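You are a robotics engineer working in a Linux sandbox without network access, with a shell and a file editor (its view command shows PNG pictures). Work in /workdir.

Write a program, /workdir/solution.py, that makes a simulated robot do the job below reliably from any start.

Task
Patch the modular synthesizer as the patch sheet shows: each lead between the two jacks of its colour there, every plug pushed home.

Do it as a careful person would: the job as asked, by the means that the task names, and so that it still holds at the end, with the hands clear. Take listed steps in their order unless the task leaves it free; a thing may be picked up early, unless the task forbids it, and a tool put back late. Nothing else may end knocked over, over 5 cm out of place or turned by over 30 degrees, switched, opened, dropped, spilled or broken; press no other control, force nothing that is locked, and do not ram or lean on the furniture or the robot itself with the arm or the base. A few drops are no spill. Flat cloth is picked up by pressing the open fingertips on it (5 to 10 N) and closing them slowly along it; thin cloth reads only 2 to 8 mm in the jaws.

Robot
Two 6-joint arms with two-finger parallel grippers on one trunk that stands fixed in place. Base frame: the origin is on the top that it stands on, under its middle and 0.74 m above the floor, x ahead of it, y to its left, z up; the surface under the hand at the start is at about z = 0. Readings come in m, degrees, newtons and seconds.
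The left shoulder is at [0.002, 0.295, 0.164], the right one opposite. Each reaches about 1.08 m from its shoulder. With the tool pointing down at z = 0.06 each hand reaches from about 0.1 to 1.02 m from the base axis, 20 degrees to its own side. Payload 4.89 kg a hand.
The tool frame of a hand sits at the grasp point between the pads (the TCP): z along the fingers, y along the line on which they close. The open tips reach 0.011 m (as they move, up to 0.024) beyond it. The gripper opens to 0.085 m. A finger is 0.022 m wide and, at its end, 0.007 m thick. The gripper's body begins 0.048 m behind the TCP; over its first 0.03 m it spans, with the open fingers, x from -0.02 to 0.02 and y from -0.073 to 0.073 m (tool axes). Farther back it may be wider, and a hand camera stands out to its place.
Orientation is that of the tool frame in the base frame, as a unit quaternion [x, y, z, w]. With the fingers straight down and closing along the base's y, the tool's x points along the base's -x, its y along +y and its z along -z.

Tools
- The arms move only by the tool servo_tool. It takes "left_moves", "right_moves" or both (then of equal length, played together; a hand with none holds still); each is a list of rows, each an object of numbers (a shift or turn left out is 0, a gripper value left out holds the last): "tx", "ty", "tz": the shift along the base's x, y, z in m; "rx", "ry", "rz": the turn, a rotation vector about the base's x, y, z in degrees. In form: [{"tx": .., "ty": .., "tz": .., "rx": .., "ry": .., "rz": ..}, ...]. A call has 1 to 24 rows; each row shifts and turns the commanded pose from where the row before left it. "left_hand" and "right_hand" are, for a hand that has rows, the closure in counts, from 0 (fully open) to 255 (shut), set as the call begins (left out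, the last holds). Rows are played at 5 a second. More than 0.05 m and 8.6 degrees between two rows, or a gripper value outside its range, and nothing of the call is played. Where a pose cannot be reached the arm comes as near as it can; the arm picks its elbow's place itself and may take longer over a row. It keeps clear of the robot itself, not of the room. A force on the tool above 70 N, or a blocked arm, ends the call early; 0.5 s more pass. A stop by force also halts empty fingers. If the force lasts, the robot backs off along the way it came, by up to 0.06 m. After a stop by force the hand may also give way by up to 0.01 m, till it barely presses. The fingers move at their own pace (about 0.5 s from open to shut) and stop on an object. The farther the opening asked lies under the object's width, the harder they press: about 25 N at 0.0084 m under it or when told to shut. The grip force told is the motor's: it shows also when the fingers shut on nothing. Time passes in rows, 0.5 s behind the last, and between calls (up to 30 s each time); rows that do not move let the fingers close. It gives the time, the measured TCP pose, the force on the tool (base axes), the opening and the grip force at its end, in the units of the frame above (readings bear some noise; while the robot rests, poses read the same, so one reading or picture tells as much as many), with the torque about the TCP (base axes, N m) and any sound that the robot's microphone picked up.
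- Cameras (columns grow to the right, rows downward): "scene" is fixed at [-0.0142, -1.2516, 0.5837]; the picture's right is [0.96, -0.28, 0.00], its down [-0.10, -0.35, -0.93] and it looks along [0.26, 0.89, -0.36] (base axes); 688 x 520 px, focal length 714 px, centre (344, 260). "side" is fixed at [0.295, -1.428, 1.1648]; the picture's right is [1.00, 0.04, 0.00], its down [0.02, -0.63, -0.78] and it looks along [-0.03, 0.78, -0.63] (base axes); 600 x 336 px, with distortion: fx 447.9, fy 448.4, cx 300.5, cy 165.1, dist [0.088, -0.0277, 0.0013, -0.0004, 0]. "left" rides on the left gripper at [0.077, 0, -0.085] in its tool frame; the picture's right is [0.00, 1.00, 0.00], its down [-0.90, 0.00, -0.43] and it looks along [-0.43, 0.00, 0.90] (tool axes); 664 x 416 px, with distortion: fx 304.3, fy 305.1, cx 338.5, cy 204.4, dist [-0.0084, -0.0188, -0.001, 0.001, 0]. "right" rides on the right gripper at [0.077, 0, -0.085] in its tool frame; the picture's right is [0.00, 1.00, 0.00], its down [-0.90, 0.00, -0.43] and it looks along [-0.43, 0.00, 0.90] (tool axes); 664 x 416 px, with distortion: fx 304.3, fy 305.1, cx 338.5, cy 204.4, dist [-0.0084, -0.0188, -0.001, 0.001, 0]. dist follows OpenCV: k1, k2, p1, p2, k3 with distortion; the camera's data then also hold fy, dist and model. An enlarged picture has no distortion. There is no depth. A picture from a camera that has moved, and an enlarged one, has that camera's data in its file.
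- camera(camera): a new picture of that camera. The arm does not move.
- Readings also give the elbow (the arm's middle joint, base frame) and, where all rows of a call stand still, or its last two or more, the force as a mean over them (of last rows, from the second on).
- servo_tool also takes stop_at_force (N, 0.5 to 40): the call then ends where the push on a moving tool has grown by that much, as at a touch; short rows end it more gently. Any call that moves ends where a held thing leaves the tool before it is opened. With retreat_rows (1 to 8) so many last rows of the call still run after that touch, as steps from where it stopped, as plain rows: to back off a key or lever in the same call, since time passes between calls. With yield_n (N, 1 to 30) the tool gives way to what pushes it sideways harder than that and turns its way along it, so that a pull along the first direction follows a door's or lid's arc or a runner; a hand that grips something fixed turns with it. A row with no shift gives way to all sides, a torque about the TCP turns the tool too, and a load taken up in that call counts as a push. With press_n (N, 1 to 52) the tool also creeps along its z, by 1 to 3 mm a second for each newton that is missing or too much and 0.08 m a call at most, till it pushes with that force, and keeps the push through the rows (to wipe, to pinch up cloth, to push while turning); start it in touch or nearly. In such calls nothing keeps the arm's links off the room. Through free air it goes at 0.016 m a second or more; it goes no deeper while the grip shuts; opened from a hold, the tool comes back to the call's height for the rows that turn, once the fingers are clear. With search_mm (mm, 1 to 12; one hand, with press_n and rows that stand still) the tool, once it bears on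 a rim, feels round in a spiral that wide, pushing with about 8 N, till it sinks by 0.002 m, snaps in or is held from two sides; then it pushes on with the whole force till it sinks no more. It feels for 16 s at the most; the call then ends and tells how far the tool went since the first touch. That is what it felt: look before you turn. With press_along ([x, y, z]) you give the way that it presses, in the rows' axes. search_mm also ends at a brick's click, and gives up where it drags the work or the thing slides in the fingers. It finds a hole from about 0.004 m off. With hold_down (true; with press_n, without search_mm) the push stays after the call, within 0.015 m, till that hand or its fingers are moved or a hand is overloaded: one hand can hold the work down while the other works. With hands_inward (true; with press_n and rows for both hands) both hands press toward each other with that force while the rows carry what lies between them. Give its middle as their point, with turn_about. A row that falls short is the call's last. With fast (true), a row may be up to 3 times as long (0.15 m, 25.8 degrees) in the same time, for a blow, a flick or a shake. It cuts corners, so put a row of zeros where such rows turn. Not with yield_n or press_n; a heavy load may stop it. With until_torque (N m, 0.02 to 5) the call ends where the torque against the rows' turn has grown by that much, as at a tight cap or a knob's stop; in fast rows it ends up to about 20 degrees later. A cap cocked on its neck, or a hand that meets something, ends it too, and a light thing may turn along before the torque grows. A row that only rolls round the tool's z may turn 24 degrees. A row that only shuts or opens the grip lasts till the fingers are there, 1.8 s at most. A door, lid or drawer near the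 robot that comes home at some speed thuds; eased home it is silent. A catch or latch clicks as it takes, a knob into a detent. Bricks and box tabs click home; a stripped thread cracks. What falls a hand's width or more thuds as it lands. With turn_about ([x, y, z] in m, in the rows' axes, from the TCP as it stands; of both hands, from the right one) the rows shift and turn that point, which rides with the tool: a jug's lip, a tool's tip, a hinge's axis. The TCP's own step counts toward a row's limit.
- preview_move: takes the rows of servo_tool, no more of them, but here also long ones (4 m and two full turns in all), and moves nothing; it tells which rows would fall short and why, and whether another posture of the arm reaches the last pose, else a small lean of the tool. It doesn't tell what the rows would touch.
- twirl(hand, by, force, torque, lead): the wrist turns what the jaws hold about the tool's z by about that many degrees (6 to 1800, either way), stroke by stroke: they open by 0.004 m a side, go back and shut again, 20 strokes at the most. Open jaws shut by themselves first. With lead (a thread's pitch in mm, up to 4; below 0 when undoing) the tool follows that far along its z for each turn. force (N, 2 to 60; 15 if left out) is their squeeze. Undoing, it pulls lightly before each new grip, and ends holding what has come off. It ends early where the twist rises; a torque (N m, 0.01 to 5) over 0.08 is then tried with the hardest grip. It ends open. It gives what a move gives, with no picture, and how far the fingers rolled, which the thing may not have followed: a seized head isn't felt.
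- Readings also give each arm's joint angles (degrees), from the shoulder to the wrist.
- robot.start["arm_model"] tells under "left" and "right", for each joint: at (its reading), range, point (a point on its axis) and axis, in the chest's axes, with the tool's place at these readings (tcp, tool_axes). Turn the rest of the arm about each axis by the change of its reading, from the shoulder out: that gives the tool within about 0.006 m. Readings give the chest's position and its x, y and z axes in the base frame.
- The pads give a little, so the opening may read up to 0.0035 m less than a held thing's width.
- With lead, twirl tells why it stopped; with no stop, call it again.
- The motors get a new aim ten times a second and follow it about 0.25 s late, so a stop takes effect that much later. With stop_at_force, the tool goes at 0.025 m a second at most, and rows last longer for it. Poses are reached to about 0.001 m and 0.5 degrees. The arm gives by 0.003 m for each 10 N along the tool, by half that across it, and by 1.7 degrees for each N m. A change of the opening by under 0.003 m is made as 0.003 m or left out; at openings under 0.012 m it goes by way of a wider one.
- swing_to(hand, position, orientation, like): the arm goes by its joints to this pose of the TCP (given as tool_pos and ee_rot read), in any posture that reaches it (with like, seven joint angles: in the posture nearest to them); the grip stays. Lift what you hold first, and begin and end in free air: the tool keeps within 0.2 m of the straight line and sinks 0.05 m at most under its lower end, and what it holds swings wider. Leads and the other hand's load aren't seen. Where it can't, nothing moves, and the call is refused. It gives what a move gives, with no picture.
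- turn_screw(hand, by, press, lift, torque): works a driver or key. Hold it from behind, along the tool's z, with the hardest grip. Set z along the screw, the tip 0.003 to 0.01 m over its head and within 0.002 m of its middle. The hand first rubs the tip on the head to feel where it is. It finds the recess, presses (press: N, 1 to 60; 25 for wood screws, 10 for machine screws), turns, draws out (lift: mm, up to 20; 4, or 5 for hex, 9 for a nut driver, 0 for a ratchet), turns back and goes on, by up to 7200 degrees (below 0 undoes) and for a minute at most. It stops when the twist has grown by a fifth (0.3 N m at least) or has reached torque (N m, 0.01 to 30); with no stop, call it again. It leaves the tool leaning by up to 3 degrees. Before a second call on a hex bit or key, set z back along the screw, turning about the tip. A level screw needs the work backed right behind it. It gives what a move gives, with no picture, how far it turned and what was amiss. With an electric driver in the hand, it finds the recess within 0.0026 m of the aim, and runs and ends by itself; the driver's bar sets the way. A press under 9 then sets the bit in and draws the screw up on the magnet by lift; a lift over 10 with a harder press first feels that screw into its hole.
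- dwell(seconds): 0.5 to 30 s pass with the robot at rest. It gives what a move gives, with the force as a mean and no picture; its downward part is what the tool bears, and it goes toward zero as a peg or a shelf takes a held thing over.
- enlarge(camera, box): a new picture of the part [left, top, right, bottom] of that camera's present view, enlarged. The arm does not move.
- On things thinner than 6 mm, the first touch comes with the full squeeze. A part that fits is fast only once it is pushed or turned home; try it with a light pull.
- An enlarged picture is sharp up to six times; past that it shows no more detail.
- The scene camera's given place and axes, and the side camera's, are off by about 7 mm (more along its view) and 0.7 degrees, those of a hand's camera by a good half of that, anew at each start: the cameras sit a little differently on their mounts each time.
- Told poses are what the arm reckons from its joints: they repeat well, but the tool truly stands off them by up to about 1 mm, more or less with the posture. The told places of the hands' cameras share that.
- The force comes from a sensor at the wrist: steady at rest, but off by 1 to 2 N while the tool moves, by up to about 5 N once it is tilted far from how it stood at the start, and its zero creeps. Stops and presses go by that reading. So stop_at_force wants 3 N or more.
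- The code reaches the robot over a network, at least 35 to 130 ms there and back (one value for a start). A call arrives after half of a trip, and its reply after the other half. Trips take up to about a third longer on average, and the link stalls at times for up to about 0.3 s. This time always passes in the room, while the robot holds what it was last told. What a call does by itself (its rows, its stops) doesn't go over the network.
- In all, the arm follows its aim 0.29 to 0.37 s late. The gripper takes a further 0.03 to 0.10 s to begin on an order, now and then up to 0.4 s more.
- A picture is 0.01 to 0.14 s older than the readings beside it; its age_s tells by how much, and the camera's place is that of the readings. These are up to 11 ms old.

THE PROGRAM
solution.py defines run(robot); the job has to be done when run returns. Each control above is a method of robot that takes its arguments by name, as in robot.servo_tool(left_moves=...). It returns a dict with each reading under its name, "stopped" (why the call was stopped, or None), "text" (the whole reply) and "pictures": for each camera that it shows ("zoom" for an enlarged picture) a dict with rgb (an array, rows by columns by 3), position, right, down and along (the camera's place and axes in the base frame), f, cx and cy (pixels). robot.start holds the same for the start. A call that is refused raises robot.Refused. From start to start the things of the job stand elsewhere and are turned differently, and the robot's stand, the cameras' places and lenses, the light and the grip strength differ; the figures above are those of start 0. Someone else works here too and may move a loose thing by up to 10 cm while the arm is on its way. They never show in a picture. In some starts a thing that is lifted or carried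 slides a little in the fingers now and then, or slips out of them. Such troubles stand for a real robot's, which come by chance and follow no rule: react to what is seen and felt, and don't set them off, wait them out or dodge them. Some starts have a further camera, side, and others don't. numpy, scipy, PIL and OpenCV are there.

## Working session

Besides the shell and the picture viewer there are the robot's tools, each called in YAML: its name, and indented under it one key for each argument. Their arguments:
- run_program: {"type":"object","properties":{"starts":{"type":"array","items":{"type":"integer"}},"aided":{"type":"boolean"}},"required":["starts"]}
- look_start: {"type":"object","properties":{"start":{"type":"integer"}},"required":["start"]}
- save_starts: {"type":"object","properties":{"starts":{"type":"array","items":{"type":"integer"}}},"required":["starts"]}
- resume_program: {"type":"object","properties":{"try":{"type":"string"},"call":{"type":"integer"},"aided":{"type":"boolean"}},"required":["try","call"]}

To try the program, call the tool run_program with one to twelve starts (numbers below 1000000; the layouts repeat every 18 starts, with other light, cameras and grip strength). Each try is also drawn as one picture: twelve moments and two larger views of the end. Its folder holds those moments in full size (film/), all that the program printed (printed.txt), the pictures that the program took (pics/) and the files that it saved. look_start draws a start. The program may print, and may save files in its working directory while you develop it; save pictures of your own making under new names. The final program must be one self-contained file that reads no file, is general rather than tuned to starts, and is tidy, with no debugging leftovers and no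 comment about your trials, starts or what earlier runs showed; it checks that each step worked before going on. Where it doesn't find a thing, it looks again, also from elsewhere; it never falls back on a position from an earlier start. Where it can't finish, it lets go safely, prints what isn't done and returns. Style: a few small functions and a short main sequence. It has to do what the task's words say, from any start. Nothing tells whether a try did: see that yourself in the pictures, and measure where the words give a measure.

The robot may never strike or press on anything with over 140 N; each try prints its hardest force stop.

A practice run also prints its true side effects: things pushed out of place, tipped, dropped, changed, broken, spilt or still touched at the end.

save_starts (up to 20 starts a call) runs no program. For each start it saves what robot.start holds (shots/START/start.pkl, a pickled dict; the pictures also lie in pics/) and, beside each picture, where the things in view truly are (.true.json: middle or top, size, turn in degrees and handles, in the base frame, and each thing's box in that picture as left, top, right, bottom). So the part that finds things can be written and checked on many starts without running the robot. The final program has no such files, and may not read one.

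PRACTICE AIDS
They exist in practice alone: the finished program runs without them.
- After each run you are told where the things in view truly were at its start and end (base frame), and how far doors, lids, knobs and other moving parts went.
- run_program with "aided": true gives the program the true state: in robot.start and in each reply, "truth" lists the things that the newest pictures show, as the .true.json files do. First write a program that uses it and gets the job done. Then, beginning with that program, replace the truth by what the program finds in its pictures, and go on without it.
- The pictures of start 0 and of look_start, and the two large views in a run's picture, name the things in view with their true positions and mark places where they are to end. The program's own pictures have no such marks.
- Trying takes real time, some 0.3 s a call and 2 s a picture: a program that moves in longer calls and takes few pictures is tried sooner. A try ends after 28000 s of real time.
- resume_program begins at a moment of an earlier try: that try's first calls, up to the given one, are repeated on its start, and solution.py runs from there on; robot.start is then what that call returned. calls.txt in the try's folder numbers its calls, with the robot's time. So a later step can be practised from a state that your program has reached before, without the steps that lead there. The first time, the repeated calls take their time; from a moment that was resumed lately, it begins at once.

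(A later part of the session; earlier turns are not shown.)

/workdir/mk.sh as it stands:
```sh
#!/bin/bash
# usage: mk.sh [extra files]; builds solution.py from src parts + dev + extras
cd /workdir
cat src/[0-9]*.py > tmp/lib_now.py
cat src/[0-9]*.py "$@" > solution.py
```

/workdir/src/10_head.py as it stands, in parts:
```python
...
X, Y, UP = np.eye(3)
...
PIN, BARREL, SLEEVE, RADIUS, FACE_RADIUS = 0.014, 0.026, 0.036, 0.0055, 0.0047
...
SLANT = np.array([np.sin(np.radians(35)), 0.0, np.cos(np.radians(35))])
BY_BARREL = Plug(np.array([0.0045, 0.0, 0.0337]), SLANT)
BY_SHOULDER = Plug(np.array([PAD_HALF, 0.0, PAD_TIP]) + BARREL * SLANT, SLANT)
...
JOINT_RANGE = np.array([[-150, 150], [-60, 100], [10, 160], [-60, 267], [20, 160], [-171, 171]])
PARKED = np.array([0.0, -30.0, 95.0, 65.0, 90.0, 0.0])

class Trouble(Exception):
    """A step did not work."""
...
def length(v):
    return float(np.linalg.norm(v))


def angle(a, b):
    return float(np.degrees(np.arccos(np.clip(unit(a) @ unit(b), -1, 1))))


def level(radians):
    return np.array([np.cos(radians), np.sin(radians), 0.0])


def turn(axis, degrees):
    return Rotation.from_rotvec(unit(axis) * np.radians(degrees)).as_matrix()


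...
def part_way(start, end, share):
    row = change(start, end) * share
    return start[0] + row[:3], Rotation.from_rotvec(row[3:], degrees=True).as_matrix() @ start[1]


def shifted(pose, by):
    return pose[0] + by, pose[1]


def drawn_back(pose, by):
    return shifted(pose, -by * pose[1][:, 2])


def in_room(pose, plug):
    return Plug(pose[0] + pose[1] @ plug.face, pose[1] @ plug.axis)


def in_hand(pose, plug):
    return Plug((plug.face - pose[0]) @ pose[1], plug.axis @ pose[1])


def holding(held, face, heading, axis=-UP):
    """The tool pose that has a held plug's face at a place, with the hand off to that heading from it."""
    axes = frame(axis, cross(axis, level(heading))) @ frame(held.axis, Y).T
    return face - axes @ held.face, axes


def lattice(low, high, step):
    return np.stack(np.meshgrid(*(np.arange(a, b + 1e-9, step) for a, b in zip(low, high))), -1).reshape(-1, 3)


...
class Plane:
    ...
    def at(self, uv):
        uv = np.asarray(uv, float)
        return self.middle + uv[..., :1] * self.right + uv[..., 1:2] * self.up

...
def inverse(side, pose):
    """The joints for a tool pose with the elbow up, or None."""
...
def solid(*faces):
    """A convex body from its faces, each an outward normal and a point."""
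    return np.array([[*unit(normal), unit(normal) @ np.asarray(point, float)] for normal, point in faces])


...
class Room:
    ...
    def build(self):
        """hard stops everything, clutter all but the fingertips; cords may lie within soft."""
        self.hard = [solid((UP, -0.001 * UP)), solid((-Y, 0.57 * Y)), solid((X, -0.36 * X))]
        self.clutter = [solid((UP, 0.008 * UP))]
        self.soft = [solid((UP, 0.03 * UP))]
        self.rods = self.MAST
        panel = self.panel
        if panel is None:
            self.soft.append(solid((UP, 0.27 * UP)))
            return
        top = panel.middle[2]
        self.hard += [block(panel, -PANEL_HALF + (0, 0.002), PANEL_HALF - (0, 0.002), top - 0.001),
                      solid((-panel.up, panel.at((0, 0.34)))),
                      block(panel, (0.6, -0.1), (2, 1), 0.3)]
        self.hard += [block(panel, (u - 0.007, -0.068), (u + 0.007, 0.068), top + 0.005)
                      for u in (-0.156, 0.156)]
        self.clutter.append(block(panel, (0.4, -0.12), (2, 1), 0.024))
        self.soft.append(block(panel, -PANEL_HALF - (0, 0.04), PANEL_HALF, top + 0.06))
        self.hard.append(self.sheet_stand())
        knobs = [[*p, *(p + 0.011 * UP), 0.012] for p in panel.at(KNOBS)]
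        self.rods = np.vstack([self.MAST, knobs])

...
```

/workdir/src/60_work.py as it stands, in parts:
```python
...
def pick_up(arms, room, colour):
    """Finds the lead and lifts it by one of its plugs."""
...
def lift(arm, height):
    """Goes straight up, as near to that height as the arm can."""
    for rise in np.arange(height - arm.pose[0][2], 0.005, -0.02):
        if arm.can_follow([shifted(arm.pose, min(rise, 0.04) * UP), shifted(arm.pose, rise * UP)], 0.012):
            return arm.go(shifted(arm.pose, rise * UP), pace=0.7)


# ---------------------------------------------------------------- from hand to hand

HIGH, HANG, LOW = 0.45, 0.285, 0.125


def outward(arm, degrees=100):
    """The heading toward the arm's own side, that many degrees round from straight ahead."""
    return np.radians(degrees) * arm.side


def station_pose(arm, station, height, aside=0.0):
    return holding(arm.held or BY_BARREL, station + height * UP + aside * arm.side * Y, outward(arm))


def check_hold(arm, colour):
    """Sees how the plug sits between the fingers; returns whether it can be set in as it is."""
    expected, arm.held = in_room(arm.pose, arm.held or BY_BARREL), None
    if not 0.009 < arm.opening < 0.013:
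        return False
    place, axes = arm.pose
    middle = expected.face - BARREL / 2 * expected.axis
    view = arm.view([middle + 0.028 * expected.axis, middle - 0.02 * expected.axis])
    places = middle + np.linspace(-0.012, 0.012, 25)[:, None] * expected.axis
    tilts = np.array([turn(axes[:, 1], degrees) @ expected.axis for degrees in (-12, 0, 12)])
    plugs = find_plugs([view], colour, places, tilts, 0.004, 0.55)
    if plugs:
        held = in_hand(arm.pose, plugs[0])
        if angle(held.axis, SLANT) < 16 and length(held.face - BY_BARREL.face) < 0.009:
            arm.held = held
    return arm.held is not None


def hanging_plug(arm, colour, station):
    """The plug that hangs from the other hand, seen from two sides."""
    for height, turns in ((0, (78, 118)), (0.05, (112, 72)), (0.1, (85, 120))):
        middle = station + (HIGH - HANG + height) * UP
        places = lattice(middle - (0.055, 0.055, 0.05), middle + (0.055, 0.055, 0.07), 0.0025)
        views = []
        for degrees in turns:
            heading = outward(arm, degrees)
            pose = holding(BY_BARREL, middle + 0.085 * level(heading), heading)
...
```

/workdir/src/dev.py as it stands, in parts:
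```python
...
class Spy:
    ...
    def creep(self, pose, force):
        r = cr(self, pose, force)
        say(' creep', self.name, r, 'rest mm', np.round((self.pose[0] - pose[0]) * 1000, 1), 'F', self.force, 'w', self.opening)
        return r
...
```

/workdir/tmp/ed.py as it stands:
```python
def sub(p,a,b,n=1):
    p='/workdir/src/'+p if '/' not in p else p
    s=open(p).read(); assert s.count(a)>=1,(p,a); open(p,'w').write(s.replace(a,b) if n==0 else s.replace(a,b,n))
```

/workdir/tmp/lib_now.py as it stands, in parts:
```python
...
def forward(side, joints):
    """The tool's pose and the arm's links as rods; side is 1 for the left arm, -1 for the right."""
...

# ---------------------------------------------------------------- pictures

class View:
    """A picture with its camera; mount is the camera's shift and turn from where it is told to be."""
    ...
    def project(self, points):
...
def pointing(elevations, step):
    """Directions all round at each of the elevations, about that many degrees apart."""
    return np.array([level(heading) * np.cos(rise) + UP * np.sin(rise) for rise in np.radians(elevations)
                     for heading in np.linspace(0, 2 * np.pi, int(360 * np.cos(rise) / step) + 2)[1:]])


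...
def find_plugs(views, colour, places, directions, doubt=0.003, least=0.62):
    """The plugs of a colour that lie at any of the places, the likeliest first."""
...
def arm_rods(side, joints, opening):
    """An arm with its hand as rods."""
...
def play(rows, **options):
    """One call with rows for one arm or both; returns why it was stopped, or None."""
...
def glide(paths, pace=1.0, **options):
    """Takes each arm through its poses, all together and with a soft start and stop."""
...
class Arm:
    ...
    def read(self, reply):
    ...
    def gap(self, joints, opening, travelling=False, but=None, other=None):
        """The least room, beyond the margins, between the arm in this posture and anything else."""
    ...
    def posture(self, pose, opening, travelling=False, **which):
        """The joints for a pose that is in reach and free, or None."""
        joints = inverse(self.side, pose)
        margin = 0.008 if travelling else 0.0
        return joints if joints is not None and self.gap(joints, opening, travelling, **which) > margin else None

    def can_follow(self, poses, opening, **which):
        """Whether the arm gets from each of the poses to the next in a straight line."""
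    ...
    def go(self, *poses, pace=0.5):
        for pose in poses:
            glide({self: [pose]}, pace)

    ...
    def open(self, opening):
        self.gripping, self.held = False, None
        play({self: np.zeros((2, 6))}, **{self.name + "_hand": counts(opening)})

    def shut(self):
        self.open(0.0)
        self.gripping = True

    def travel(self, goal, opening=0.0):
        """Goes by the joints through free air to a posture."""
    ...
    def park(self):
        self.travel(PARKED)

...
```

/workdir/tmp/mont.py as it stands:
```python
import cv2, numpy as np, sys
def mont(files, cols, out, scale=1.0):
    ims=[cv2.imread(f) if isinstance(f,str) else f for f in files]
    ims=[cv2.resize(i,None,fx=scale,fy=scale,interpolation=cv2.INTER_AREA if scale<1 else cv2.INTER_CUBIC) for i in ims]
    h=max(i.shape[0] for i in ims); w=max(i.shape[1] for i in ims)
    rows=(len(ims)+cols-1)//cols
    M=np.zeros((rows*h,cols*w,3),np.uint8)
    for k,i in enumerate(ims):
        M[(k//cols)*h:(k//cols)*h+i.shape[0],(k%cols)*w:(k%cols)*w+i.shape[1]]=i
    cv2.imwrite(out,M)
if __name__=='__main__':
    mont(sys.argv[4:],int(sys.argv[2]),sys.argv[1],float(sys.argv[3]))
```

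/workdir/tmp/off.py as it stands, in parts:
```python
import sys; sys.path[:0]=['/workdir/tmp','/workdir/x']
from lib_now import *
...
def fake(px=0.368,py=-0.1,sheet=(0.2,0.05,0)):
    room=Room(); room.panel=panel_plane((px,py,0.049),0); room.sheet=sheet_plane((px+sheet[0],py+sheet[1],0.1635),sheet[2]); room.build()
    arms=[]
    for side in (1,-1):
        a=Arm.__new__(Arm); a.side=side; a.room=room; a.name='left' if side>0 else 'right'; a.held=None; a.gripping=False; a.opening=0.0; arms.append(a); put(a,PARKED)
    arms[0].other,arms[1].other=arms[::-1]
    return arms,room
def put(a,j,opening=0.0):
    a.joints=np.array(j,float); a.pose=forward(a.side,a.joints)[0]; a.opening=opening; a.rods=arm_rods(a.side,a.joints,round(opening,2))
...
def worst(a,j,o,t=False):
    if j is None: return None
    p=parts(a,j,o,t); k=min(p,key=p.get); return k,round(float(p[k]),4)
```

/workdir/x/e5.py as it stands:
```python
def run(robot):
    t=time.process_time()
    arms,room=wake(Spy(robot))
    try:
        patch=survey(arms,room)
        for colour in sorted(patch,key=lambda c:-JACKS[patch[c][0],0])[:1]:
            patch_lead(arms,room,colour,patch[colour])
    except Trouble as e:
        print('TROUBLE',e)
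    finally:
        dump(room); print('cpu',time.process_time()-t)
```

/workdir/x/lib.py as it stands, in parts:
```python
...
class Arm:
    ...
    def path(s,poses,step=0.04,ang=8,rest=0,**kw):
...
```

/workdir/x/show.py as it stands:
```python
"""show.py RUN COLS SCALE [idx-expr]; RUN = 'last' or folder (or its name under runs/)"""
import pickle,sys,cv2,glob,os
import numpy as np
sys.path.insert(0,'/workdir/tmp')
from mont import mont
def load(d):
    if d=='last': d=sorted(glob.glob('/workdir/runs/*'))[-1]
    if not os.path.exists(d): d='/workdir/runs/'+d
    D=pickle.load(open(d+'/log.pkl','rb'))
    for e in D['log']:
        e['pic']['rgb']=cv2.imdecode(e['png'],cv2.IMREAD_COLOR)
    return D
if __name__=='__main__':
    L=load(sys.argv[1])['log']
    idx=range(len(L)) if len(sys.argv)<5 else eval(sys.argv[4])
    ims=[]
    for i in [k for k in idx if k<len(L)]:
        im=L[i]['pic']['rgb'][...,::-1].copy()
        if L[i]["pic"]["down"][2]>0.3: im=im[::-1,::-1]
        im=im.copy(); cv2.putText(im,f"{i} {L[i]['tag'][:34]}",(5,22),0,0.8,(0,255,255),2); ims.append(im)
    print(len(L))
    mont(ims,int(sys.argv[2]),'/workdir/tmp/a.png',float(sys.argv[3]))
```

View /workdir/tmp/a.png

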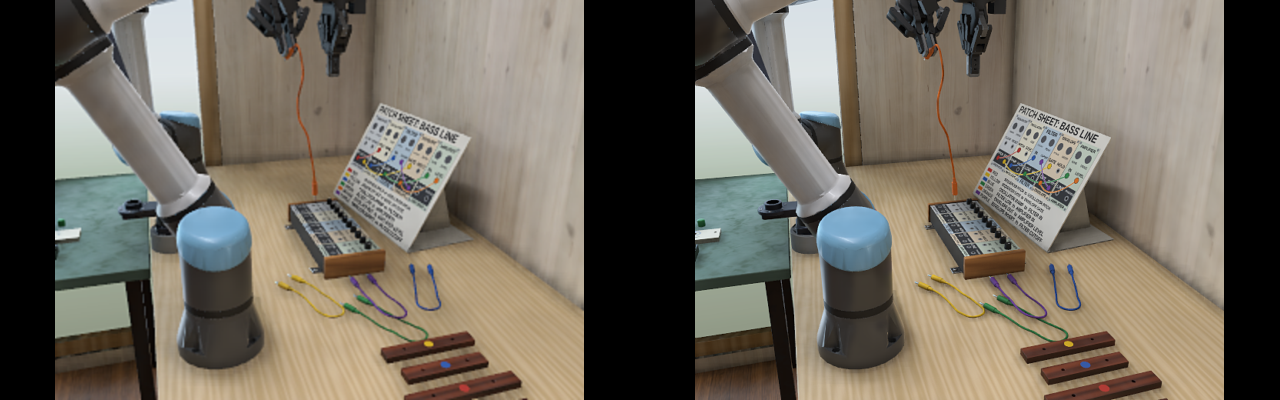

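```bash
cd /workdir && python - <<'E'
import sys; sys.path.insert(0,'/workdir/tmp')
from ed import sub
sub('10_head.py','PARKED = np.array([0.0, -30.0,','PARKED = np.array([-12.0, -30.0,')
s=open('src/60_work.py').read()
s=s[:s.index('# ---------------------------------------------------------------- from hand to hand')]
s+='''# ---------------------------------------------------------------- from hand to hand

HIGH, HANG, LOW = 0.44, 0.255, 0.14


def outward(arm, degrees=100):
    """The heading toward the arm's own side, that many degrees round from straight ahead."""
    return np.radians(degrees) * arm.side


def station(room, height):
    """Where leads are handed over: between the arms, in front of the synthesizer."""
    return np.array([np.clip(room.panel.middle[0] - 0.13, 0.18, 0.25), 0.0, height])


def station_pose(arm, height, aside):
    return holding(arm.held or BY_BARREL, station(arm.room, height) + aside * arm.side * Y, outward(arm))


def check_hold(arm, colour):
    """Sees how the plug sits between the fingers; returns whether it can be set in as it is."""
    expected, arm.held = in_room(arm.pose, arm.held or BY_BARREL), None
    if not 0.009 < arm.opening < 0.013:
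        return False
    middle = expected.face - BARREL / 2 * expected.axis
    view = arm.view([middle + 0.028 * expected.axis, middle - 0.02 * expected.axis])
    places = middle + np.linspace(-0.012, 0.012, 25)[:, None] * expected.axis
    tilts = np.array([turn(arm.pose[1][:, 1], degrees) @ expected.axis for degrees in (-12, 0, 12)])
    plugs = find_plugs([view], colour, places, tilts, 0.004, 0.55)
    if plugs:
        held = in_hand(arm.pose, plugs[0])
        if angle(held.axis, SLANT) < 16 and length(held.face - BY_BARREL.face) < 0.009:
            arm.held = held
    return arm.held is not None


def hanging_plug(arm, colour, near, reach, distance, turns):
    """The plug that hangs within reach of a place, seen from that distance and those sides; or None."""
    places = lattice(near - reach, near + reach + (0, 0, 0.02), 0.003)
    views = []
    for degrees in turns:
        heading = outward(arm, degrees)
        joints = arm.posture(holding(BY_BARREL, near + distance * level(heading), heading), 0.04)
        if joints is not None and len(views) < 2:
            arm.travel(joints, 0.04)
            views.append(arm.view([near - (reach + 0.005) * UP, near + (reach + 0.035) * UP]))
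    plugs = find_plugs(views, colour, places, pointing([-90, -80, -68, -55], 12)) if len(views) == 2 else []
    return plugs[0] if plugs else None


def take_hanging(arm, colour):
    """Takes the plug that hangs from the other hand."""
    for rise in (0.0, 0.08):
        near = station(arm.room, HIGH - HANG + rise)
        plug = hanging_plug(arm, colour, near, 0.09, 0.13, (80, 115, 60, 100, 130))
        plug = plug and hanging_plug(arm, colour, plug.face, 0.02, 0.05, (125, 80, 110, 60))
        if plug:
            break
    else:
        raise Trouble(f"the {colour} plug is not seen hanging")
    grasp = holding(BY_BARREL, plug.face, outward(arm), plug.axis)
    way = [shifted(grasp, 0.04 * level(outward(arm))), grasp]
    if not arm.can_follow([arm.pose] + way, 0.04):
        raise Trouble(f"the hanging {colour} plug is out of reach")
    arm.go(*way, pace=0.4)
    arm.shut()
    if not check_hold(arm, colour):
        arm.open(0.04)
        arm.go(way[0])
        raise Trouble(f"the hanging {colour} plug was not caught well")


def both_free(paths):
    """Whether the two arms can go through their poses together."""
    legs = {arm: list(zip([arm.pose] + poses, poses)) for arm, poses in paths.items()}
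    for leg, share in itertools.product(range(min(map(len, legs.values()))), np.linspace(1, 0.1, 10)):
        joints = {arm: inverse(arm.side, part_way(*legs[arm][leg], share)) for arm in paths}
        if any(posture is None for posture in joints.values()) or any(
                arm.gap(joints[arm], 0.012, other=arm_rods(-arm.side, joints[arm.other], 0.012)) < 0 for arm in paths):
            return False
    return True


def move_both(paths):
    if not both_free(paths):
        raise Trouble("the two arms have no free way")
    glide(paths, 0.6)


def share_lead(holder, colour):
    """Passes the lead from hand to hand until each has one of its plugs pin down."""
    holder.travel(holder.posture(station_pose(holder, HIGH, 0.04), 0.012))
    for _ in range(3):
        taker = holder.other
        take_hanging(taker, colour)
        if holder.held and check_hold(holder, colour):
            return
        move_both({taker: [station_pose(taker, HIGH - HANG / 2, 0.06), station_pose(taker, HIGH, 0.04)],
                   holder: [station_pose(holder, HIGH - HANG / 2, 0.06), station_pose(holder, HIGH - 0.2, 0.04)]})
        holder.open(0.04)
        holder.go(shifted(holder.pose, 0.08 * level(outward(holder))))
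        holder = taker
    raise Trouble(f"the {colour} plugs do not stay put in the hands")


# ---------------------------------------------------------------- into the jacks

HOVER = 0.065


def has_room(arm, jack, heading, held, **which):
    """Whether the hand can set a plug into this jack from that heading, push it home and leave."""
    place = arm.room.jack(jack)
    hover, set_in = (holding(held, place + rise * UP, heading) for rise in (HOVER, 0.003))
    over, home = (holding(BY_SHOULDER, place + rise * UP, heading) for rise in (0.007, 0.0))
    return (arm.can_follow([hover, set_in], 0.011, but=jack, **which)
            and arm.can_follow([set_in, over, home, drawn_back(home, 0.06)], 0.018, but=jack, **which))


def headings(arm, jack, held, **which):
    """The headings that leave the hand room at this jack, the best first."""
    tried = (outward(arm, degrees) for degrees in (135, 150, 120, 165, 105, 180, 90, 195, 75, 210, 60, 225, 45))
    return (heading for heading in tried if has_room(arm, jack, heading, held, **which))


def plan_approach(first, jack):
    """Paths that take one hand over its jack, and the other along to where it can wait."""
    second, place = first.other, first.room.jack(jack)
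    for heading in headings(first, jack, first.held, other=arm_rods(second.side, PARKED, 0.0)):
        for degrees, aside, ahead in itertools.product((100, 75, 125, 55), (0.12, 0.16, 0.08), (0.08, 0.11, 0.05)):
            wait = holding(second.held, np.r_[place[:2], LOW] - ahead * X + aside * second.side * Y,
                           outward(second, degrees))
            paths = {first: [station_pose(first, LOW + 0.04, 0.07), holding(first.held, place + HOVER * UP, heading)],
                     second: [station_pose(second, LOW + 0.04, 0.07), wait]}
            if both_free(paths) and has_room(first, jack, heading, first.held,
                                             other=arm_rods(second.side, inverse(second.side, wait), 0.012)):
                return paths
    raise Trouble(f"the hands have no room at jack {jack}")


def plan_jack(arm, jack):
    for heading in headings(arm, jack, arm.held):
        if arm.can_follow([arm.pose, holding(arm.held, arm.room.jack(jack) + HOVER * UP, heading)], 0.011):
            return heading
    raise Trouble(f"the {arm.name} hand has no room at jack {jack}")


def set_in(arm, jack, colour):
    """Finds the jack's hole with the pin; returns the heading of the hand, which still holds the plug."""
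    place = arm.room.jack(jack)
    for _ in range(3):
        heading = plan_jack(arm, jack)
        arm.go(holding(arm.held, place + HOVER * UP, heading))
        if not check_hold(arm, colour):
            raise Trouble(f"the {colour} plug has slid in the {arm.name} hand")
        arm.go(holding(arm.held, place + (PIN + 0.004) * UP, heading), pace=0.3)
        play({arm: np.zeros((4, 6))}, press_n=11, search_mm=4, press_along=[0, 0, -1])
        face = in_room(arm.pose, arm.held).face - place
        if face[2] < 0.008 and length(face[:2]) < 0.006:
            return heading
        arm.go(shifted(arm.pose, 0.04 * UP))
    raise Trouble(f"the {colour} plug does not find jack {jack}")


def push_home(arm, jack, heading):
    """Lets go of the barrel and pushes the plug home by its shoulder."""
    face = in_room(arm.pose, arm.held).face
    arm.open(0.018)
    over = holding(BY_SHOULDER, face + 0.0025 * UP, heading)
    arm.go(shifted(arm.pose, (over[0] - arm.pose[0])[2] * UP), over, pace=0.2)
    arm.shut()
    home = holding(BY_SHOULDER, np.r_[face[:2], arm.room.panel.middle[2]], heading)
    pressed = 0.004 < arm.opening < 0.0095 and arm.creep(shifted(home, -0.016 * UP), 26)
    left = (arm.pose[0] - home[0])[2]
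    arm.go(over, pace=0.2)
    arm.open(0.018)
    arm.go(drawn_back(arm.pose, 0.06), pace=0.3)
    if not pressed or abs(left) > 0.0025:
        raise Trouble(f"the plug in jack {jack} did not go home")


def patch_lead(arms, room, colour, jacks):
    if not any(arm.holds for arm in arms):
        pick_up(arms, room, colour)
    share_lead(next(arm for arm in arms if arm.holds), colour)
    turns = sorted(zip(arms, jacks), key=lambda pair: pair[1])
    glide(plan_approach(*turns[0]), 0.6)
    for arm, jack in turns:
        heading = set_in(arm, jack, colour)
        room.plugged[jack] = colour
        push_home(arm, jack, heading)
        lift(arm, 0.22)
        arm.park()
'''
open('src/60_work.py','w').write(s)
E
./mk.sh src/dev.py x/e5.py; cat > tmp/t5.py <<'E'
from off import *
import time
patch={'orange':[6,19],'purple':[15,7],'green':[4,18],'blue':[2,14],'yellow':[1,16],'red':[0,12]}
for px,py in itertools.product((0.218,0.268,0.318,0.368,0.418),(-0.15,-0.1,-0.05,0.05,0.1,0.15)):
    arms,room=fake(px,py); t=time.time()
    out=[]
    # station checks
    bad=[]
    for h in arms:
        t_=h.other; put(t_,PARKED)
        j=h.posture(station_pose(h,HIGH,0.04),0.012)
        if j is None: bad.append('present'); continue
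        put(h,j,0.011)
        near=station(room,HIGH-HANG)
        ok=[d for d in (80,115,60,100,130) if t_.posture(holding(BY_BARREL,near+0.13*level(outward(t_,d)),outward(t_,d)),0.04,True) is not None]
        if len(ok)<5: bad.append(('view',t_.name,ok))
    for c,jacks in patch.items():
        turns=sorted(zip(arms,jacks),key=lambda p:p[1])
        for a in arms: a.held=BY_BARREL
        put(arms[0],inverse(1,station_pose(arms[0],HIGH,0.04)),0.011); put(arms[1],inverse(-1,station_pose(arms[1],HIGH-HANG,0.03)),0.011)
        try:
            paths=plan_approach(*turns[0])
            for a in arms: put(a,inverse(a.side,paths[a][-1]),0.011)
            hs=[]
            for a,j in turns:
                hs.append(round(np.degrees(plan_jack(a,j))*a.side)); room.plugged[j]=c; put(a,PARKED)
            out.append(f"{c[:2]}{hs}")
        except Trouble as e:
            out.append(f"{c[:2]} FAIL {e}")
            for j in jacks: room.plugged[j]=c
    print(px,py,bad,' '.join(out),round(time.time()-t,1))
E
cd tmp; python t5.py
```

```text
0.218 -0.15 ['present', ('view', 'left', [80, 60])] or FAIL the hands have no room at jack 6 pu FAIL the hands have no room at jack 7 gr FAIL the hands have no room at jack 4 bl FAIL the hands have no room at jack 2 ye FAIL the hands have no room at jack 1 re FAIL the hands have no room at jack 0 2.5
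0.218 -0.1 ['present', ('view', 'left', [80, 60])] or FAIL the hands have no room at jack 6 pu FAIL the hands have no room at jack 7 gr FAIL the hands have no room at jack 4 bl FAIL the hands have no room at jack 2 ye FAIL the hands have no room at jack 1 re FAIL the hands have no room at jack 0 2.3
0.218 -0.05 ['present', ('view', 'left', [80, 60])] or FAIL the hands have no room at jack 6 pu FAIL the hands have no room at jack 7 gr FAIL the hands have no room at jack 4 bl FAIL the hands have no room at jack 2 ye FAIL the hands have no room at jack 1 re FAIL the hands have no room at jack 0 1.9
0.218 0.05 ['present', ('view', 'left', [80, 60])] or FAIL the hands have no room at jack 6 pu FAIL the hands have no room at jack 7 gr FAIL the hands have no room at jack 4 bl FAIL the hands have no room at jack 2 ye FAIL the hands have no room at jack 1 re FAIL the hands have no room at jack 0 1.5
0.218 0.1 ['present', ('view', 'left', [80, 60])] or FAIL the hands have no room at jack 6 pu FAIL the hands have no room at jack 7 gr FAIL the hands have no room at jack 4 bl FAIL the hands have no room at jack 2 ye FAIL the hands have no room at jack 1 re FAIL the hands have no room at jack 0 1.4
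0.218 0.15 ['present', ('view', 'left', [80, 60])] or FAIL the hands have no room at jack 6 pu FAIL the hands have no room at jack 7 gr FAIL the hands have no room at jack 4 bl FAIL the hands have no room at jack 2 ye FAIL the hands have no room at jack 1 re FAIL the hands have no room at jack 0 1.1
0.268 -0.15 ['present', ('view', 'left', [80, 60])] or FAIL the hands have no room at jack 6 pu FAIL the hands have no room at jack 7 gr FAIL the hands have no room at jack 4 bl FAIL the hands have no room at jack 2 ye FAIL the hands have no room at jack 1 re FAIL the hands have no room at jack 0 3.4
0.268 -0.1 ['present', ('view', 'left', [80, 60])] or FAIL the hands have no room at jack 6 pu FAIL the hands have no room at jack 7 gr FAIL the hands have no room at jack 4 bl FAIL the hands have no room at jack 2 ye FAIL the hands have no room at jack 1 re FAIL the hands have no room at jack 0 3.6
0.268 -0.05 ['present', ('view', 'left', [80, 60])] or FAIL the hands have no room at jack 6 pu FAIL the hands have no room at jack 7 gr FAIL the hands have no room at jack 4 bl FAIL the hands have no room at jack 2 ye FAIL the hands have no room at jack 1 re FAIL the hands have no room at jack 0 3.5
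0.268 0.05 ['present', ('view', 'left', [80, 60])] or FAIL the hands have no room at jack 6 pu FAIL the hands have no room at jack 7 gr FAIL the hands have no room at jack 4 bl FAIL the hands have no room at jack 2 ye FAIL the hands have no room at jack 1 re FAIL the hands have no room at jack 0 2.9
0.268 0.1 ['present', ('view', 'left', [80, 60])] or FAIL the hands have no room at jack 6 pu FAIL the hands have no room at jack 7 gr FAIL the hands have no room at jack 4 bl FAIL the hands have no room at jack 2 ye FAIL the hands have no room at jack 1 re FAIL the hands have no room at jack 0 2.3
0.268 0.15 ['present', ('view', 'left', [80, 60])] or FAIL the hands have no room at jack 6 pu FAIL the hands have no room at jack 7 gr FAIL the hands have no room at jack 4 bl FAIL the hands have no room at jack 2 ye FAIL the hands have no room at jack 1 re FAIL the hands have no room at jack 0 2.1
0.318 -0.15 ['present', ('view', 'left', [80, 60])] or FAIL the hands have no room at jack 6 pu FAIL the hands have no room at jack 7 gr FAIL the hands have no room at jack 4 bl FAIL the hands have no room at jack 2 ye FAIL the hands have no room at jack 1 re FAIL the hands have no room at jack 0 4.8
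0.318 -0.1 ['present', ('view', 'left', [80, 60])] or FAIL the hands have no room at jack 6 pu FAIL the hands have no room at jack 7 gr FAIL the hands have no room at jack 4 bl FAIL the hands have no room at jack 2 ye FAIL the hands have no room at jack 1 re FAIL the hands have no room at jack 0 5.0
0.318 -0.05 ['present', ('view', 'left', [80, 60])] or FAIL the hands have no room at jack 6 pu FAIL the hands have no room at jack 7 gr FAIL the hands have no room at jack 4 bl FAIL the hands have no room at jack 2 ye FAIL the hands have no room at jack 1 re FAIL the hands have no room at jack 0 4.7
0.318 0.05 ['present', ('view', 'left', [80, 60])] or FAIL the hands have no room at jack 6 pu FAIL the hands have no room at jack 7 gr FAIL the hands have no room at jack 4 bl FAIL the hands have no room at jack 2 ye FAIL the hands have no room at jack 1 re FAIL the hands have no room at jack 0 4.1
0.318 0.1 ['present', ('view', 'left', [80, 60])] or FAIL the hands have no room at jack 6 pu FAIL the hands have no room at jack 7 gr FAIL the hands have no room at jack 4 bl FAIL the hands have no room at jack 2 ye FAIL the hands have no room at jack 1 re FAIL the hands have no room at jack 0 3.4
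0.318 0.15 ['present', ('view', 'left', [80, 60])] or FAIL the hands have no room at jack 6 pu FAIL the hands have no room at jack 7 gr FAIL the hands have no room at jack 4 bl FAIL the hands have no room at jack 2 ye FAIL the hands have no room at jack 1 re FAIL the hands have no room at jack 0 2.5
0.368 -0.15 ['present', ('view', 'left', [80, 60])] or FAIL the hands have no room at jack 6 pu FAIL the hands have no room at jack 7 gr FAIL the hands have no room at jack 4 bl FAIL the hands have no room at jack 2 ye FAIL the hands have no room at jack 1 re FAIL the hands have no room at jack 0 5.3
0.368 -0.1 ['present', ('view', 'left', [80, 60])] or FAIL the hands have no room at jack 6 pu FAIL the hands have no room at jack 7 gr FAIL the hands have no room at jack 4 bl FAIL the hands have no room at jack 2 ye FAIL the hands have no room at jack 1 re FAIL the hands have no room at jack 0 5.4
0.368 -0.05 ['present', ('view', 'left', [80, 60])] or FAIL the hands have no room at jack 6 pu FAIL the hands have no room at jack 7 gr FAIL the hands have no room at jack 4 bl FAIL the hands have no room at jack 2 ye FAIL the hands have no room at jack 1 re FAIL the hands have no room at jack 0 5.7
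0.368 0.05 ['present', ('view', 'left', [80, 60])] or FAIL the hands have no room at jack 6 pu FAIL the hands have no room at jack 7 gr FAIL the hands have no room at jack 4 bl FAIL the hands have no room at jack 2 ye FAIL the hands have no room at jack 1 re FAIL the hands have no room at jack 0 4.4
0.368 0.1 ['present', ('view', 'left', [80, 60])] or FAIL the hands have no room at jack 6 pu FAIL the hands have no room at jack 7 gr FAIL the hands have no room at jack 4 bl FAIL the hands have no room at jack 2 ye FAIL the hands have no room at jack 1 re FAIL the hands have no room at jack 0 4.0
0.368 0.15 ['present', ('view', 'left', [80, 60])] or FAIL the hands have no room at jack 6 pu FAIL the hands have no room at jack 7 gr FAIL the hands have no room at jack 4 bl FAIL the hands have no room at jack 2 ye FAIL the hands have no room at jack 1 re FAIL the hands have no room at jack 0 3.0
0.418 -0.15 ['present', ('view', 'left', [80, 60])] or FAIL the hands have no room at jack 6 pu FAIL the hands have no room at jack 7 gr FAIL the hands have no room at jack 4 bl FAIL the hands have no room at jack 2 ye FAIL the hands have no room at jack 1 re FAIL the hands have no room at jack 0 5.5
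0.418 -0.1 ['present', ('view', 'left', [80, 60])] or FAIL the hands have no room at jack 6 pu FAIL the hands have no room at jack 7 gr FAIL the hands have no room at jack 4 bl FAIL the hands have no room at jack 2 ye FAIL the hands have no room at jack 1 re FAIL the hands have no room at jack 0 5.3
0.418 -0.05 ['present', ('view', 'left', [80, 60])] or FAIL the hands have no room at jack 6 pu FAIL the hands have no room at jack 7 gr FAIL the hands have no room at jack 4 bl FAIL the hands have no room at jack 2 ye FAIL the hands have no room at jack 1 re FAIL the hands have no room at jack 0 5.6
0.418 0.05 ['present', ('view', 'left', [80, 60])] or FAIL the hands have no room at jack 6 pu FAIL the hands have no room at jack 7 gr FAIL the hands have no room at jack 4 bl FAIL the hands have no room at jack 2 ye FAIL the hands have no room at jack 1 re FAIL the hands have no room at jack 0 5.3
0.418 0.1 ['present', ('view', 'left', [80, 60])] or FAIL the hands have no room at jack 6 pu FAIL the hands have no room at jack 7 gr FAIL the hands have no room at jack 4 bl FAIL the hands have no room at jack 2 ye FAIL the hands have no room at jack 1 re FAIL the hands have no room at jack 0 4.6
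0.418 0.15 ['present', ('view', 'left', [80, 60])] or FAIL the hands have no room at jack 6 pu FAIL the hands have no room at jack 7 gr FAIL the hands have no room at jack 4 bl FAIL the hands have no room at jack 2 ye FAIL the hands have no room at jack 1 re FAIL the hands have no room at jack 0 3.6
```

```bash
cd /workdir/tmp && cat > t6.py <<'E'
from off import *
arms,room=fake(0.368,-0.1)
L,R=arms
for x in (0.18,0.24,0.3):
  for h,a in ((HIGH,0.04),(0.18,0.07),(0.18,0.16)):
    for deg in (100,80):
        j=inverse(1,holding(BY_BARREL,np.array([x,a,h]),np.radians(deg)))
        print(x,h,a,deg,j.round(),worst(L,j,0.012),forward(1,j)[1][4,:3].round(2))
E
python t6.py; cd ..; python - <<'E'
import sys; sys.path[:0]=['/workdir/tmp','/workdir/x']
from lib_now import *
from show import load
from mont import mont
import pickle
ims=[]
for s in (0,2,14,9):
    S=pickle.load(open(f'/workdir/shots/{s}/start.pkl','rb'))
    for cam in ('scene','side'):
        if cam not in S['pictures']: continue
        v=View(S['pictures'][cam],np.zeros(6),np.zeros(2)); im=v.rgb[...,::-1].copy()
        for y,c in ((0.59,(0,0,255)),(0.74,(255,0,0))):
            for a,b in (((-0.3,y,0),(0.7,y,0)),((0,y,0),(0,y,0.6)),((-0.1,y,0),(-0.1,y,0.6))):
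                p=v.project(np.array([a,b],float)).astype(int); cv2.line(im,tuple(p[0]),tuple(p[1]),c,1)
        cv2.putText(im,str(s),(5,25),0,1,(0,255,255),2); ims.append(im[:400,:560])
mont(ims,3,'/workdir/tmp/a.png',0.9)
E
```

```text
0.18 0.44 0.04 100 [ 35. -37. 109.  98.  66. -40.] ('ballsolid', -0.0741) [-0.15  0.57  0.5 ]
0.18 0.44 0.04 80 [ 28. -33. 104.  83.  57. -69.] ('ballsolid', -0.0357) [-0.15  0.53  0.52]
0.18 0.18 0.07 100 [ 27. -45. 149. 127.  63. -47.] ('ballsolid', -0.0639) [-0.21  0.56  0.47]
0.18 0.18 0.07 80 [ 20. -40. 144. 111.  56. -77.] ('ballsolid', -0.0235) [-0.2   0.52  0.49]Traceback (most recent call last):
  File "/workdir/tmp/t6.py", line 8, in <module>
    print(x,h,a,deg,j.round(),worst(L,j,0.012),forward(1,j)[1][4,:3].round(2))
                    ^^^^^^^
AttributeError: 'NoneType' object has no attribute 'round'
```

View /workdir/tmp/a.png

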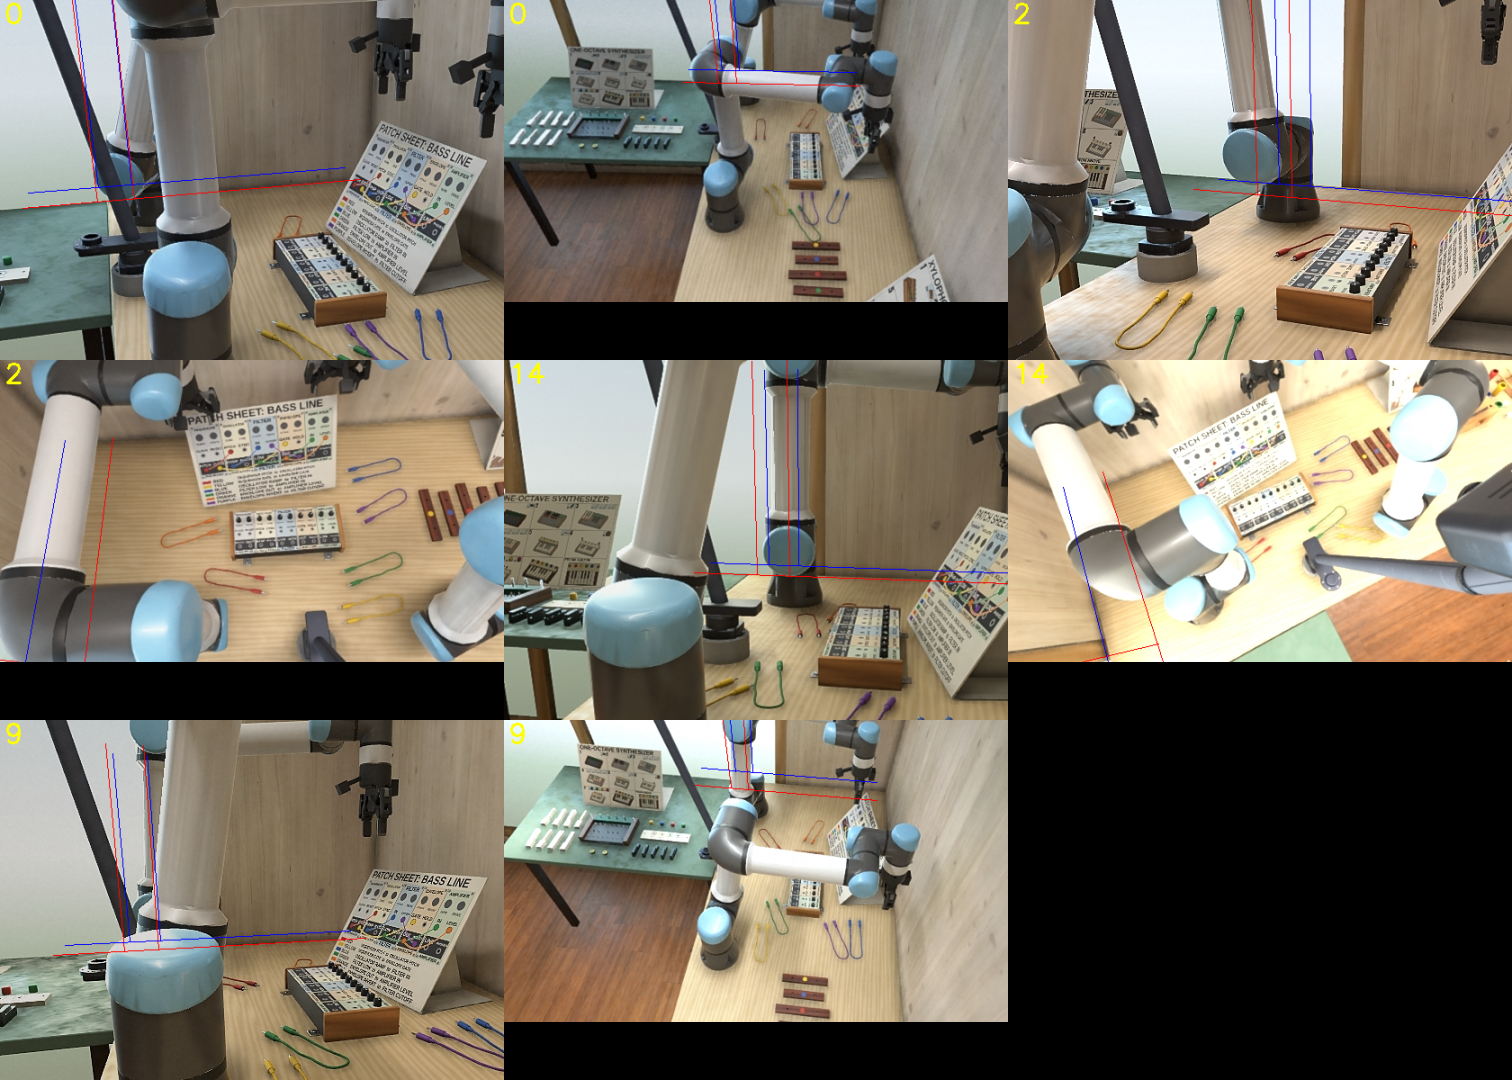

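```bash
cd /workdir && python - <<'E'
import sys; sys.path.insert(0,'/workdir/tmp')
from ed import sub
sub('10_head.py','''        self.hard = [solid((UP, -0.001 * UP)), solid((-Y, 0.57 * Y)), solid((X, -0.36 * X))]''','''        self.hard = [solid((UP, -0.001 * UP)), solid((X, -0.36 * X))]''')
sub('10_head.py','''            self.soft.append(solid((UP, 0.27 * UP)))
''','''            self.soft += [solid((UP, 0.27 * UP)), solid((-Y, 0.57 * Y))]
''')
sub('10_head.py','''solid((-panel.up, panel.at((0, 0.34)))),''','''solid((-panel.up, panel.at((0, 0.34)))), solid((panel.right, panel.at((-0.68, 0)))),''')
E
./mk.sh src/dev.py x/e5.py; cd tmp; cat > t6.py <<'E'
from off import *
for (px,py) in ((0.368,-0.1),(0.268,-0.1),(0.268,0.05)):
  arms,room=fake(px,py)
  for x,y in ((0.18,0),(0.22,0),(0.22,-0.03),(0.26,0)):
    row=[]
    for deg in (30,45,60,75):
        res=[]
        for A in arms:
            w=[]
            for h,a,back,d in ((HIGH,0.04,0,0),(0.18,0.07,0,0),(0.18,0.05,0.05,25),(0.18,0.05,0.05,-20),(0.185,0,0.13,15),(0.185,0,0.13,-20),(0.24,0.04,0.08,0)):
                hd=np.radians(deg+d)*A.side
                j=inverse(A.side,holding(BY_BARREL,np.array([x,y+a*A.side,h])+back*level(hd),hd))
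                w.append(-1 if j is None else A.gap(j,0.04,True))
            res.append(f"{min(w)*1000:.0f}/{np.argmin(w)}")
        row.append(f"{deg}:{res}")
    print(px,py,x,y,*row)
E
python t6.py
```

```text
0.368 -0.1 0.18 0 30:['31/1', '75/3'] 45:['17/0', '58/2'] 60:['-1/2', '-1/2'] 75:['-1000/4', '-1000/4']
0.368 -0.1 0.22 0 30:['48/2', '75/3'] 45:['35/0', '75/2'] 60:['20/0', '41/2'] 75:['-6/2', '-6/2']
0.368 -0.1 0.22 -0.03 30:['42/2', '75/3'] 45:['28/2', '75/2'] 60:['9/2', '30/2'] 75:['-26/2', '-24/2']
0.368 -0.1 0.26 0 30:['49/5', '49/5'] 45:['51/0', '67/5'] 60:['37/0', '75/3'] 75:['23/0', '36/2']
0.268 -0.1 0.18 0 30:['31/1', '31/5'] 45:['17/0', '50/5'] 60:['-1/2', '-1/2'] 75:['-1000/4', '-1000/4']
0.268 -0.1 0.22 0 30:['-3/5', '-3/5'] 45:['15/5', '15/5'] 60:['20/0', '41/2'] 75:['-6/2', '-6/2']
0.268 -0.1 0.22 -0.03 30:['-3/5', '-3/5'] 45:['15/5', '15/5'] 60:['9/2', '30/2'] 75:['-26/2', '-24/2']
0.268 -0.1 0.26 0 30:['-38/5', '-38/5'] 45:['-20/5', '-20/5'] 60:['13/5', '13/5'] 75:['23/0', '36/2']
0.268 0.05 0.18 0 30:['31/5', '31/5'] 45:['50/5', '50/5'] 60:['-1/2', '-1/2'] 75:['-1000/4', '-1000/4']
0.268 0.05 0.22 0 30:['-3/5', '-3/5'] 45:['15/5', '15/5'] 60:['41/2', '41/2'] 75:['-6/2', '-6/2']
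0.268 0.05 0.22 -0.03 30:['-3/5', '-3/5'] 45:['15/5', '15/5'] 60:['48/5', '30/2'] 75:['22/4', '-24/2']
0.268 0.05 0.26 0 30:['-38/5', '-38/5'] 45:['-20/5', '-20/5'] 60:['13/5', '34/5'] 75:['36/2', '36/2']
```

```bash
cd /workdir && python - <<'E'
import sys; sys.path.insert(0,'/workdir/tmp')
from ed import sub
p='60_work.py'
sub(p,'def outward(arm, degrees=100):','def outward(arm, degrees=50):')
sub(p,'np.clip(room.panel.middle[0] - 0.13, 0.18, 0.25)','np.clip(room.panel.middle[0] - 0.1, 0.2, 0.25)')
sub(p,'near = station(arm.room, HIGH - HANG + rise)','near = station(arm.room, HIGH - HANG + rise) - 0.02 * X')
sub(p,'(80, 115, 60, 100, 130))','(30, 65, 45, 80, 15))')
sub(p,'(125, 80, 110, 60))','(72, 30, 60, 15))')
sub(p,'(100, 75, 125, 55), (0.12','(75, 50, 100, 125, 30), (0.12')
E
./mk.sh src/dev.py x/e5.py; cd tmp; sed -i 's/(80,115,60,100,130)/(30,65,45)/; s/len(ok)<5/len(ok)<3/; s/HIGH-HANG)$/HIGH-HANG)-0.02*X/; s/FAIL {e}/FAIL {str(e)[-22:]}/; s/(-0.15,-0.1,-0.05,0.05,0.1,0.15)/(-0.1,-0.05,0.05,0.1)/;s/0.218,0.268,0.318,0.368,0.418/0.218,0.268,0.318,0.368/' t5.py; python t5.py
```

```text
0.218 -0.1 [] or FAIL have no room at jack 6 pu[45, 135] gr FAIL has no room at jack 18 bl FAIL has no room at jack 14 ye[150, 75] re[75, 90] 15.9
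0.218 -0.05 [] or[120, 60] pu[180, 135] gr FAIL has no room at jack 18 bl[135, 90] ye[165, 75] re[60, 120] 9.8
0.218 0.05 [] or[135, 75] pu[135, 135] gr[150, 180] bl[180, 90] ye[45, 120] re[45, 120] 1.5
0.218 0.1 [] or[150, 135] pu[135, 75] gr[180, 90] bl[45, 90] ye FAIL have no room at jack 1 re FAIL have no room at jack 0 5.5
0.268 -0.1 [] or[135, 75] pu[60, 135] gr FAIL has no room at jack 18 bl[135, 90] ye[135, 75] re[150, 120] 13.9
0.268 -0.05 [] or[135, 75] pu[180, 135] gr[135, 90] bl[135, 90] ye[150, 180] re[75, 120] 5.8
0.268 0.05 [] or[135, 90] pu[135, 135] gr[150, 180] bl[180, 180] ye[75, 120] re[60, 120] 1.2
0.268 0.1 [] or[150, 135] pu[135, 90] gr[180, 180] bl[60, 180] ye[60, 120] re[45, 120] 4.6
0.318 -0.1 [] or[135, 90] pu[90, 135] gr[135, 90] bl[135, 90] ye[135, 90] re[135, 120] 1.4
0.318 -0.05 [] or[135, 90] pu[180, 135] gr[135, 90] bl[135, 180] ye[135, 180] re[165, 120] 1.3
0.318 0.05 [] or[135, 150] pu[135, 135] gr[150, 180] bl[180, 180] ye[90, 120] re[90, 120] 1.1
0.318 0.1 [] or[135, 135] pu[135, 150] gr[165, 180] bl[90, 180] ye[75, 120] re[75, 120] 1.3
0.368 -0.1 [] or[135, 105] pu[90, 135] gr[135, 90] bl[135, 180] ye[135, 180] re[135, 120] 1.0
0.368 -0.05 [] or[135, 105] pu[165, 135] gr[135, 180] bl[135, 180] ye[135, 120] re[135, 120] 1.2
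0.368 0.05 [] or[135, 135] pu[135, 135] gr[135, 180] bl[165, 180] ye[180, 120] re[90, 120] 1.1
0.368 0.1 [] or[135, 135] pu[135, 135] gr[165, 180] bl[90, 180] ye[90, 120] re[105, 120] 1.3
```

```bash
cd /workdir && sed -i 's/\[:1\]:/[:2]:/' x/e5.py && ./mk.sh src/dev.py x/e5.py
```

```text
(no output)
```

run_program:
  starts: [0]
  aided: true

```text
start 0: the program ran to its end; ended at 147 s after 74 calls; force stops 0; side effects: mod orange b is still touched; picture: runs/013_start0/film.png
truly, at the start (base frame, m): red patch lead middle [0.156, 0.16, 0.003]; yellow patch lead middle [0.265, -0.345, 0.003]; yellow plug middle [0.207, -0.272, 0.006], turned -169.0 degrees; yellow plug middle [0.241, -0.25, 0.006], turned 42.0 degrees; blue patch lead middle [0.482, -0.374, 0.003]; blue plug middle [0.496, -0.278, 0.006], turned 60.0 degrees; blue plug middle [0.534, -0.292, 0.006], turned 131.0 degrees; green patch lead middle [0.373, -0.461, 0.003]; green plug middle [0.31, -0.387, 0.006], turned 169.0 degrees; green plug middle [0.345, -0.368, 0.006], turned -172.0 degrees; orange patch lead middle [0.398, 0.259, 0.003]; orange plug middle [0.382, 0.164, 0.006], turned -1.0 degrees; purple patch lead middle [0.381, -0.389, 0.007]; purple plug middle [0.353, -0.296, 0.006], turned 175.0 degrees; purple plug middle [0.393, -0.295, 0.006], turned 23.0 degrees; patch sheet middle [0.594, 0.02, 0.133], turned -84.0 degrees
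truly, at the end (base frame, m): red patch lead middle [0.156, 0.16, 0.003]; red plug middle [0.139, 0.064, 0.006], turned 143.0 degrees; red plug middle [0.179, 0.066, 0.006], turned 149.0 degrees; yellow patch lead middle [0.265, -0.345, 0.003]; yellow plug middle [0.207, -0.272, 0.006], turned -169.0 degrees; yellow plug middle [0.241, -0.25, 0.006], turned 42.0 degrees; blue patch lead middle [0.482, -0.374, 0.003]; blue plug middle [0.496, -0.278, 0.006], turned 60.0 degrees; blue plug middle [0.534, -0.292, 0.006], turned 131.0 degrees; green patch lead middle [0.373, -0.461, 0.003]; green plug middle [0.31, -0.387, 0.006], turned 169.0 degrees; green plug middle [0.345, -0.368, 0.006], turned -172.0 degrees; orange patch lead middle [0.209, -0.005, 0.355]; orange plug middle [0.225, -0.018, 0.192], turned -100.0 degrees; orange plug middle [0.254, 0.046, 0.45], turned 55.0 degrees; purple patch lead middle [0.381, -0.389, 0.007]
[34 t63.8 p14] survey {'red': [np.int64(0), np.int64(12)], 'yellow': [np.int64(1), np.int64(16)], 'orange': [np.int64(6), np.int64(19)], 'purple': [np.int64(15), np.int64(7)], 'blue': [np.int64(2), np.int64(14)], 'green': [np.int64(4), np.int64(18)]} [ 0.3681 -0.0994  0.0485] [0.5929 0.0196 0.1635]
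[36 t69.7 p15]  find rough_places orange []
[38 t72.4 p16]  find rough_places orange []
[41 t78.1 p17]  find rough_places orange []
[43 t80.8 p18]  find rough_places orange ['1.00 [0.3413 0.1691 0.0055] [-0.36 -0.93  0.08] err [-0.1 -0.8  1.3]', '1.00 [0.3781 0.1543 0.0055] [-0.38 -0.93  0.03] err [-0.  -0.   0.9]']
[49 t88.8 p21]  find lying_plugs orange ['1.00 [0.3773 0.1544 0.0063] [-0.37 -0.93 -0.02] err [ 0.8 -0.1 -0.5]', '1.00 [0.3407 0.1688 0.0061] [-0.37 -0.93 -0.03] err [ 0.4 -0.5 -0.4]']
[49 t88.8 p21] plan_pick ('left', array([0.3773, 0.1544, 0.0063]), (0, -1, 0.024))
[52 t97.0 p22]  find pick_up orange ['0.97 [0.3768 0.1531 0.0063] [-0.37 -0.93 -0.03] err [ 1.4  1.1 -0.6]']
[54 t100.2 p22]  creep left False rest mm [ 0.6 -0.5  0.5] F [ 0.3 -0.2  0. ] w 0.0229
[56 t106.8 p22] pick_up
[64 t132.5 p24]  find hanging_plug orange ['1.00 [ 0.229  -0.0183  0.1794] [ 0.13  0.01 -0.99] err [-1.6 -0.6  3.2]']
[68 t137.4 p26]  find hanging_plug orange ['1.00 [ 0.2286 -0.0181  0.1794] [ 0.12  0.01 -0.99] err [-1.3 -0.9  3.1]']
[72 t143.9 p27]  find check_hold orange ['0.90 [ 0.2226 -0.0083  0.1734] [ 0.2  -0.09 -0.97] err [  5.5 -10.6   8.4]', '0.90 [ 0.2227 -0.0084  0.1734] [ 0.2  -0.09 -0.97] err [  5.5 -10.6   8.4]', '0.90 [ 0.2226 -0.0082  0.1733] [ 0.2  -0.09 -0.97] err [  5.6 -10.7   8.5]']
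[72 t143.9 p27] check_hold right False 0.0109 None
[74 t147.1 p27] share_lead TROUBLE the hanging orange plug was not caught well
TROUBLE the hanging orange plug was not caught well
cpu 9.705412169
```

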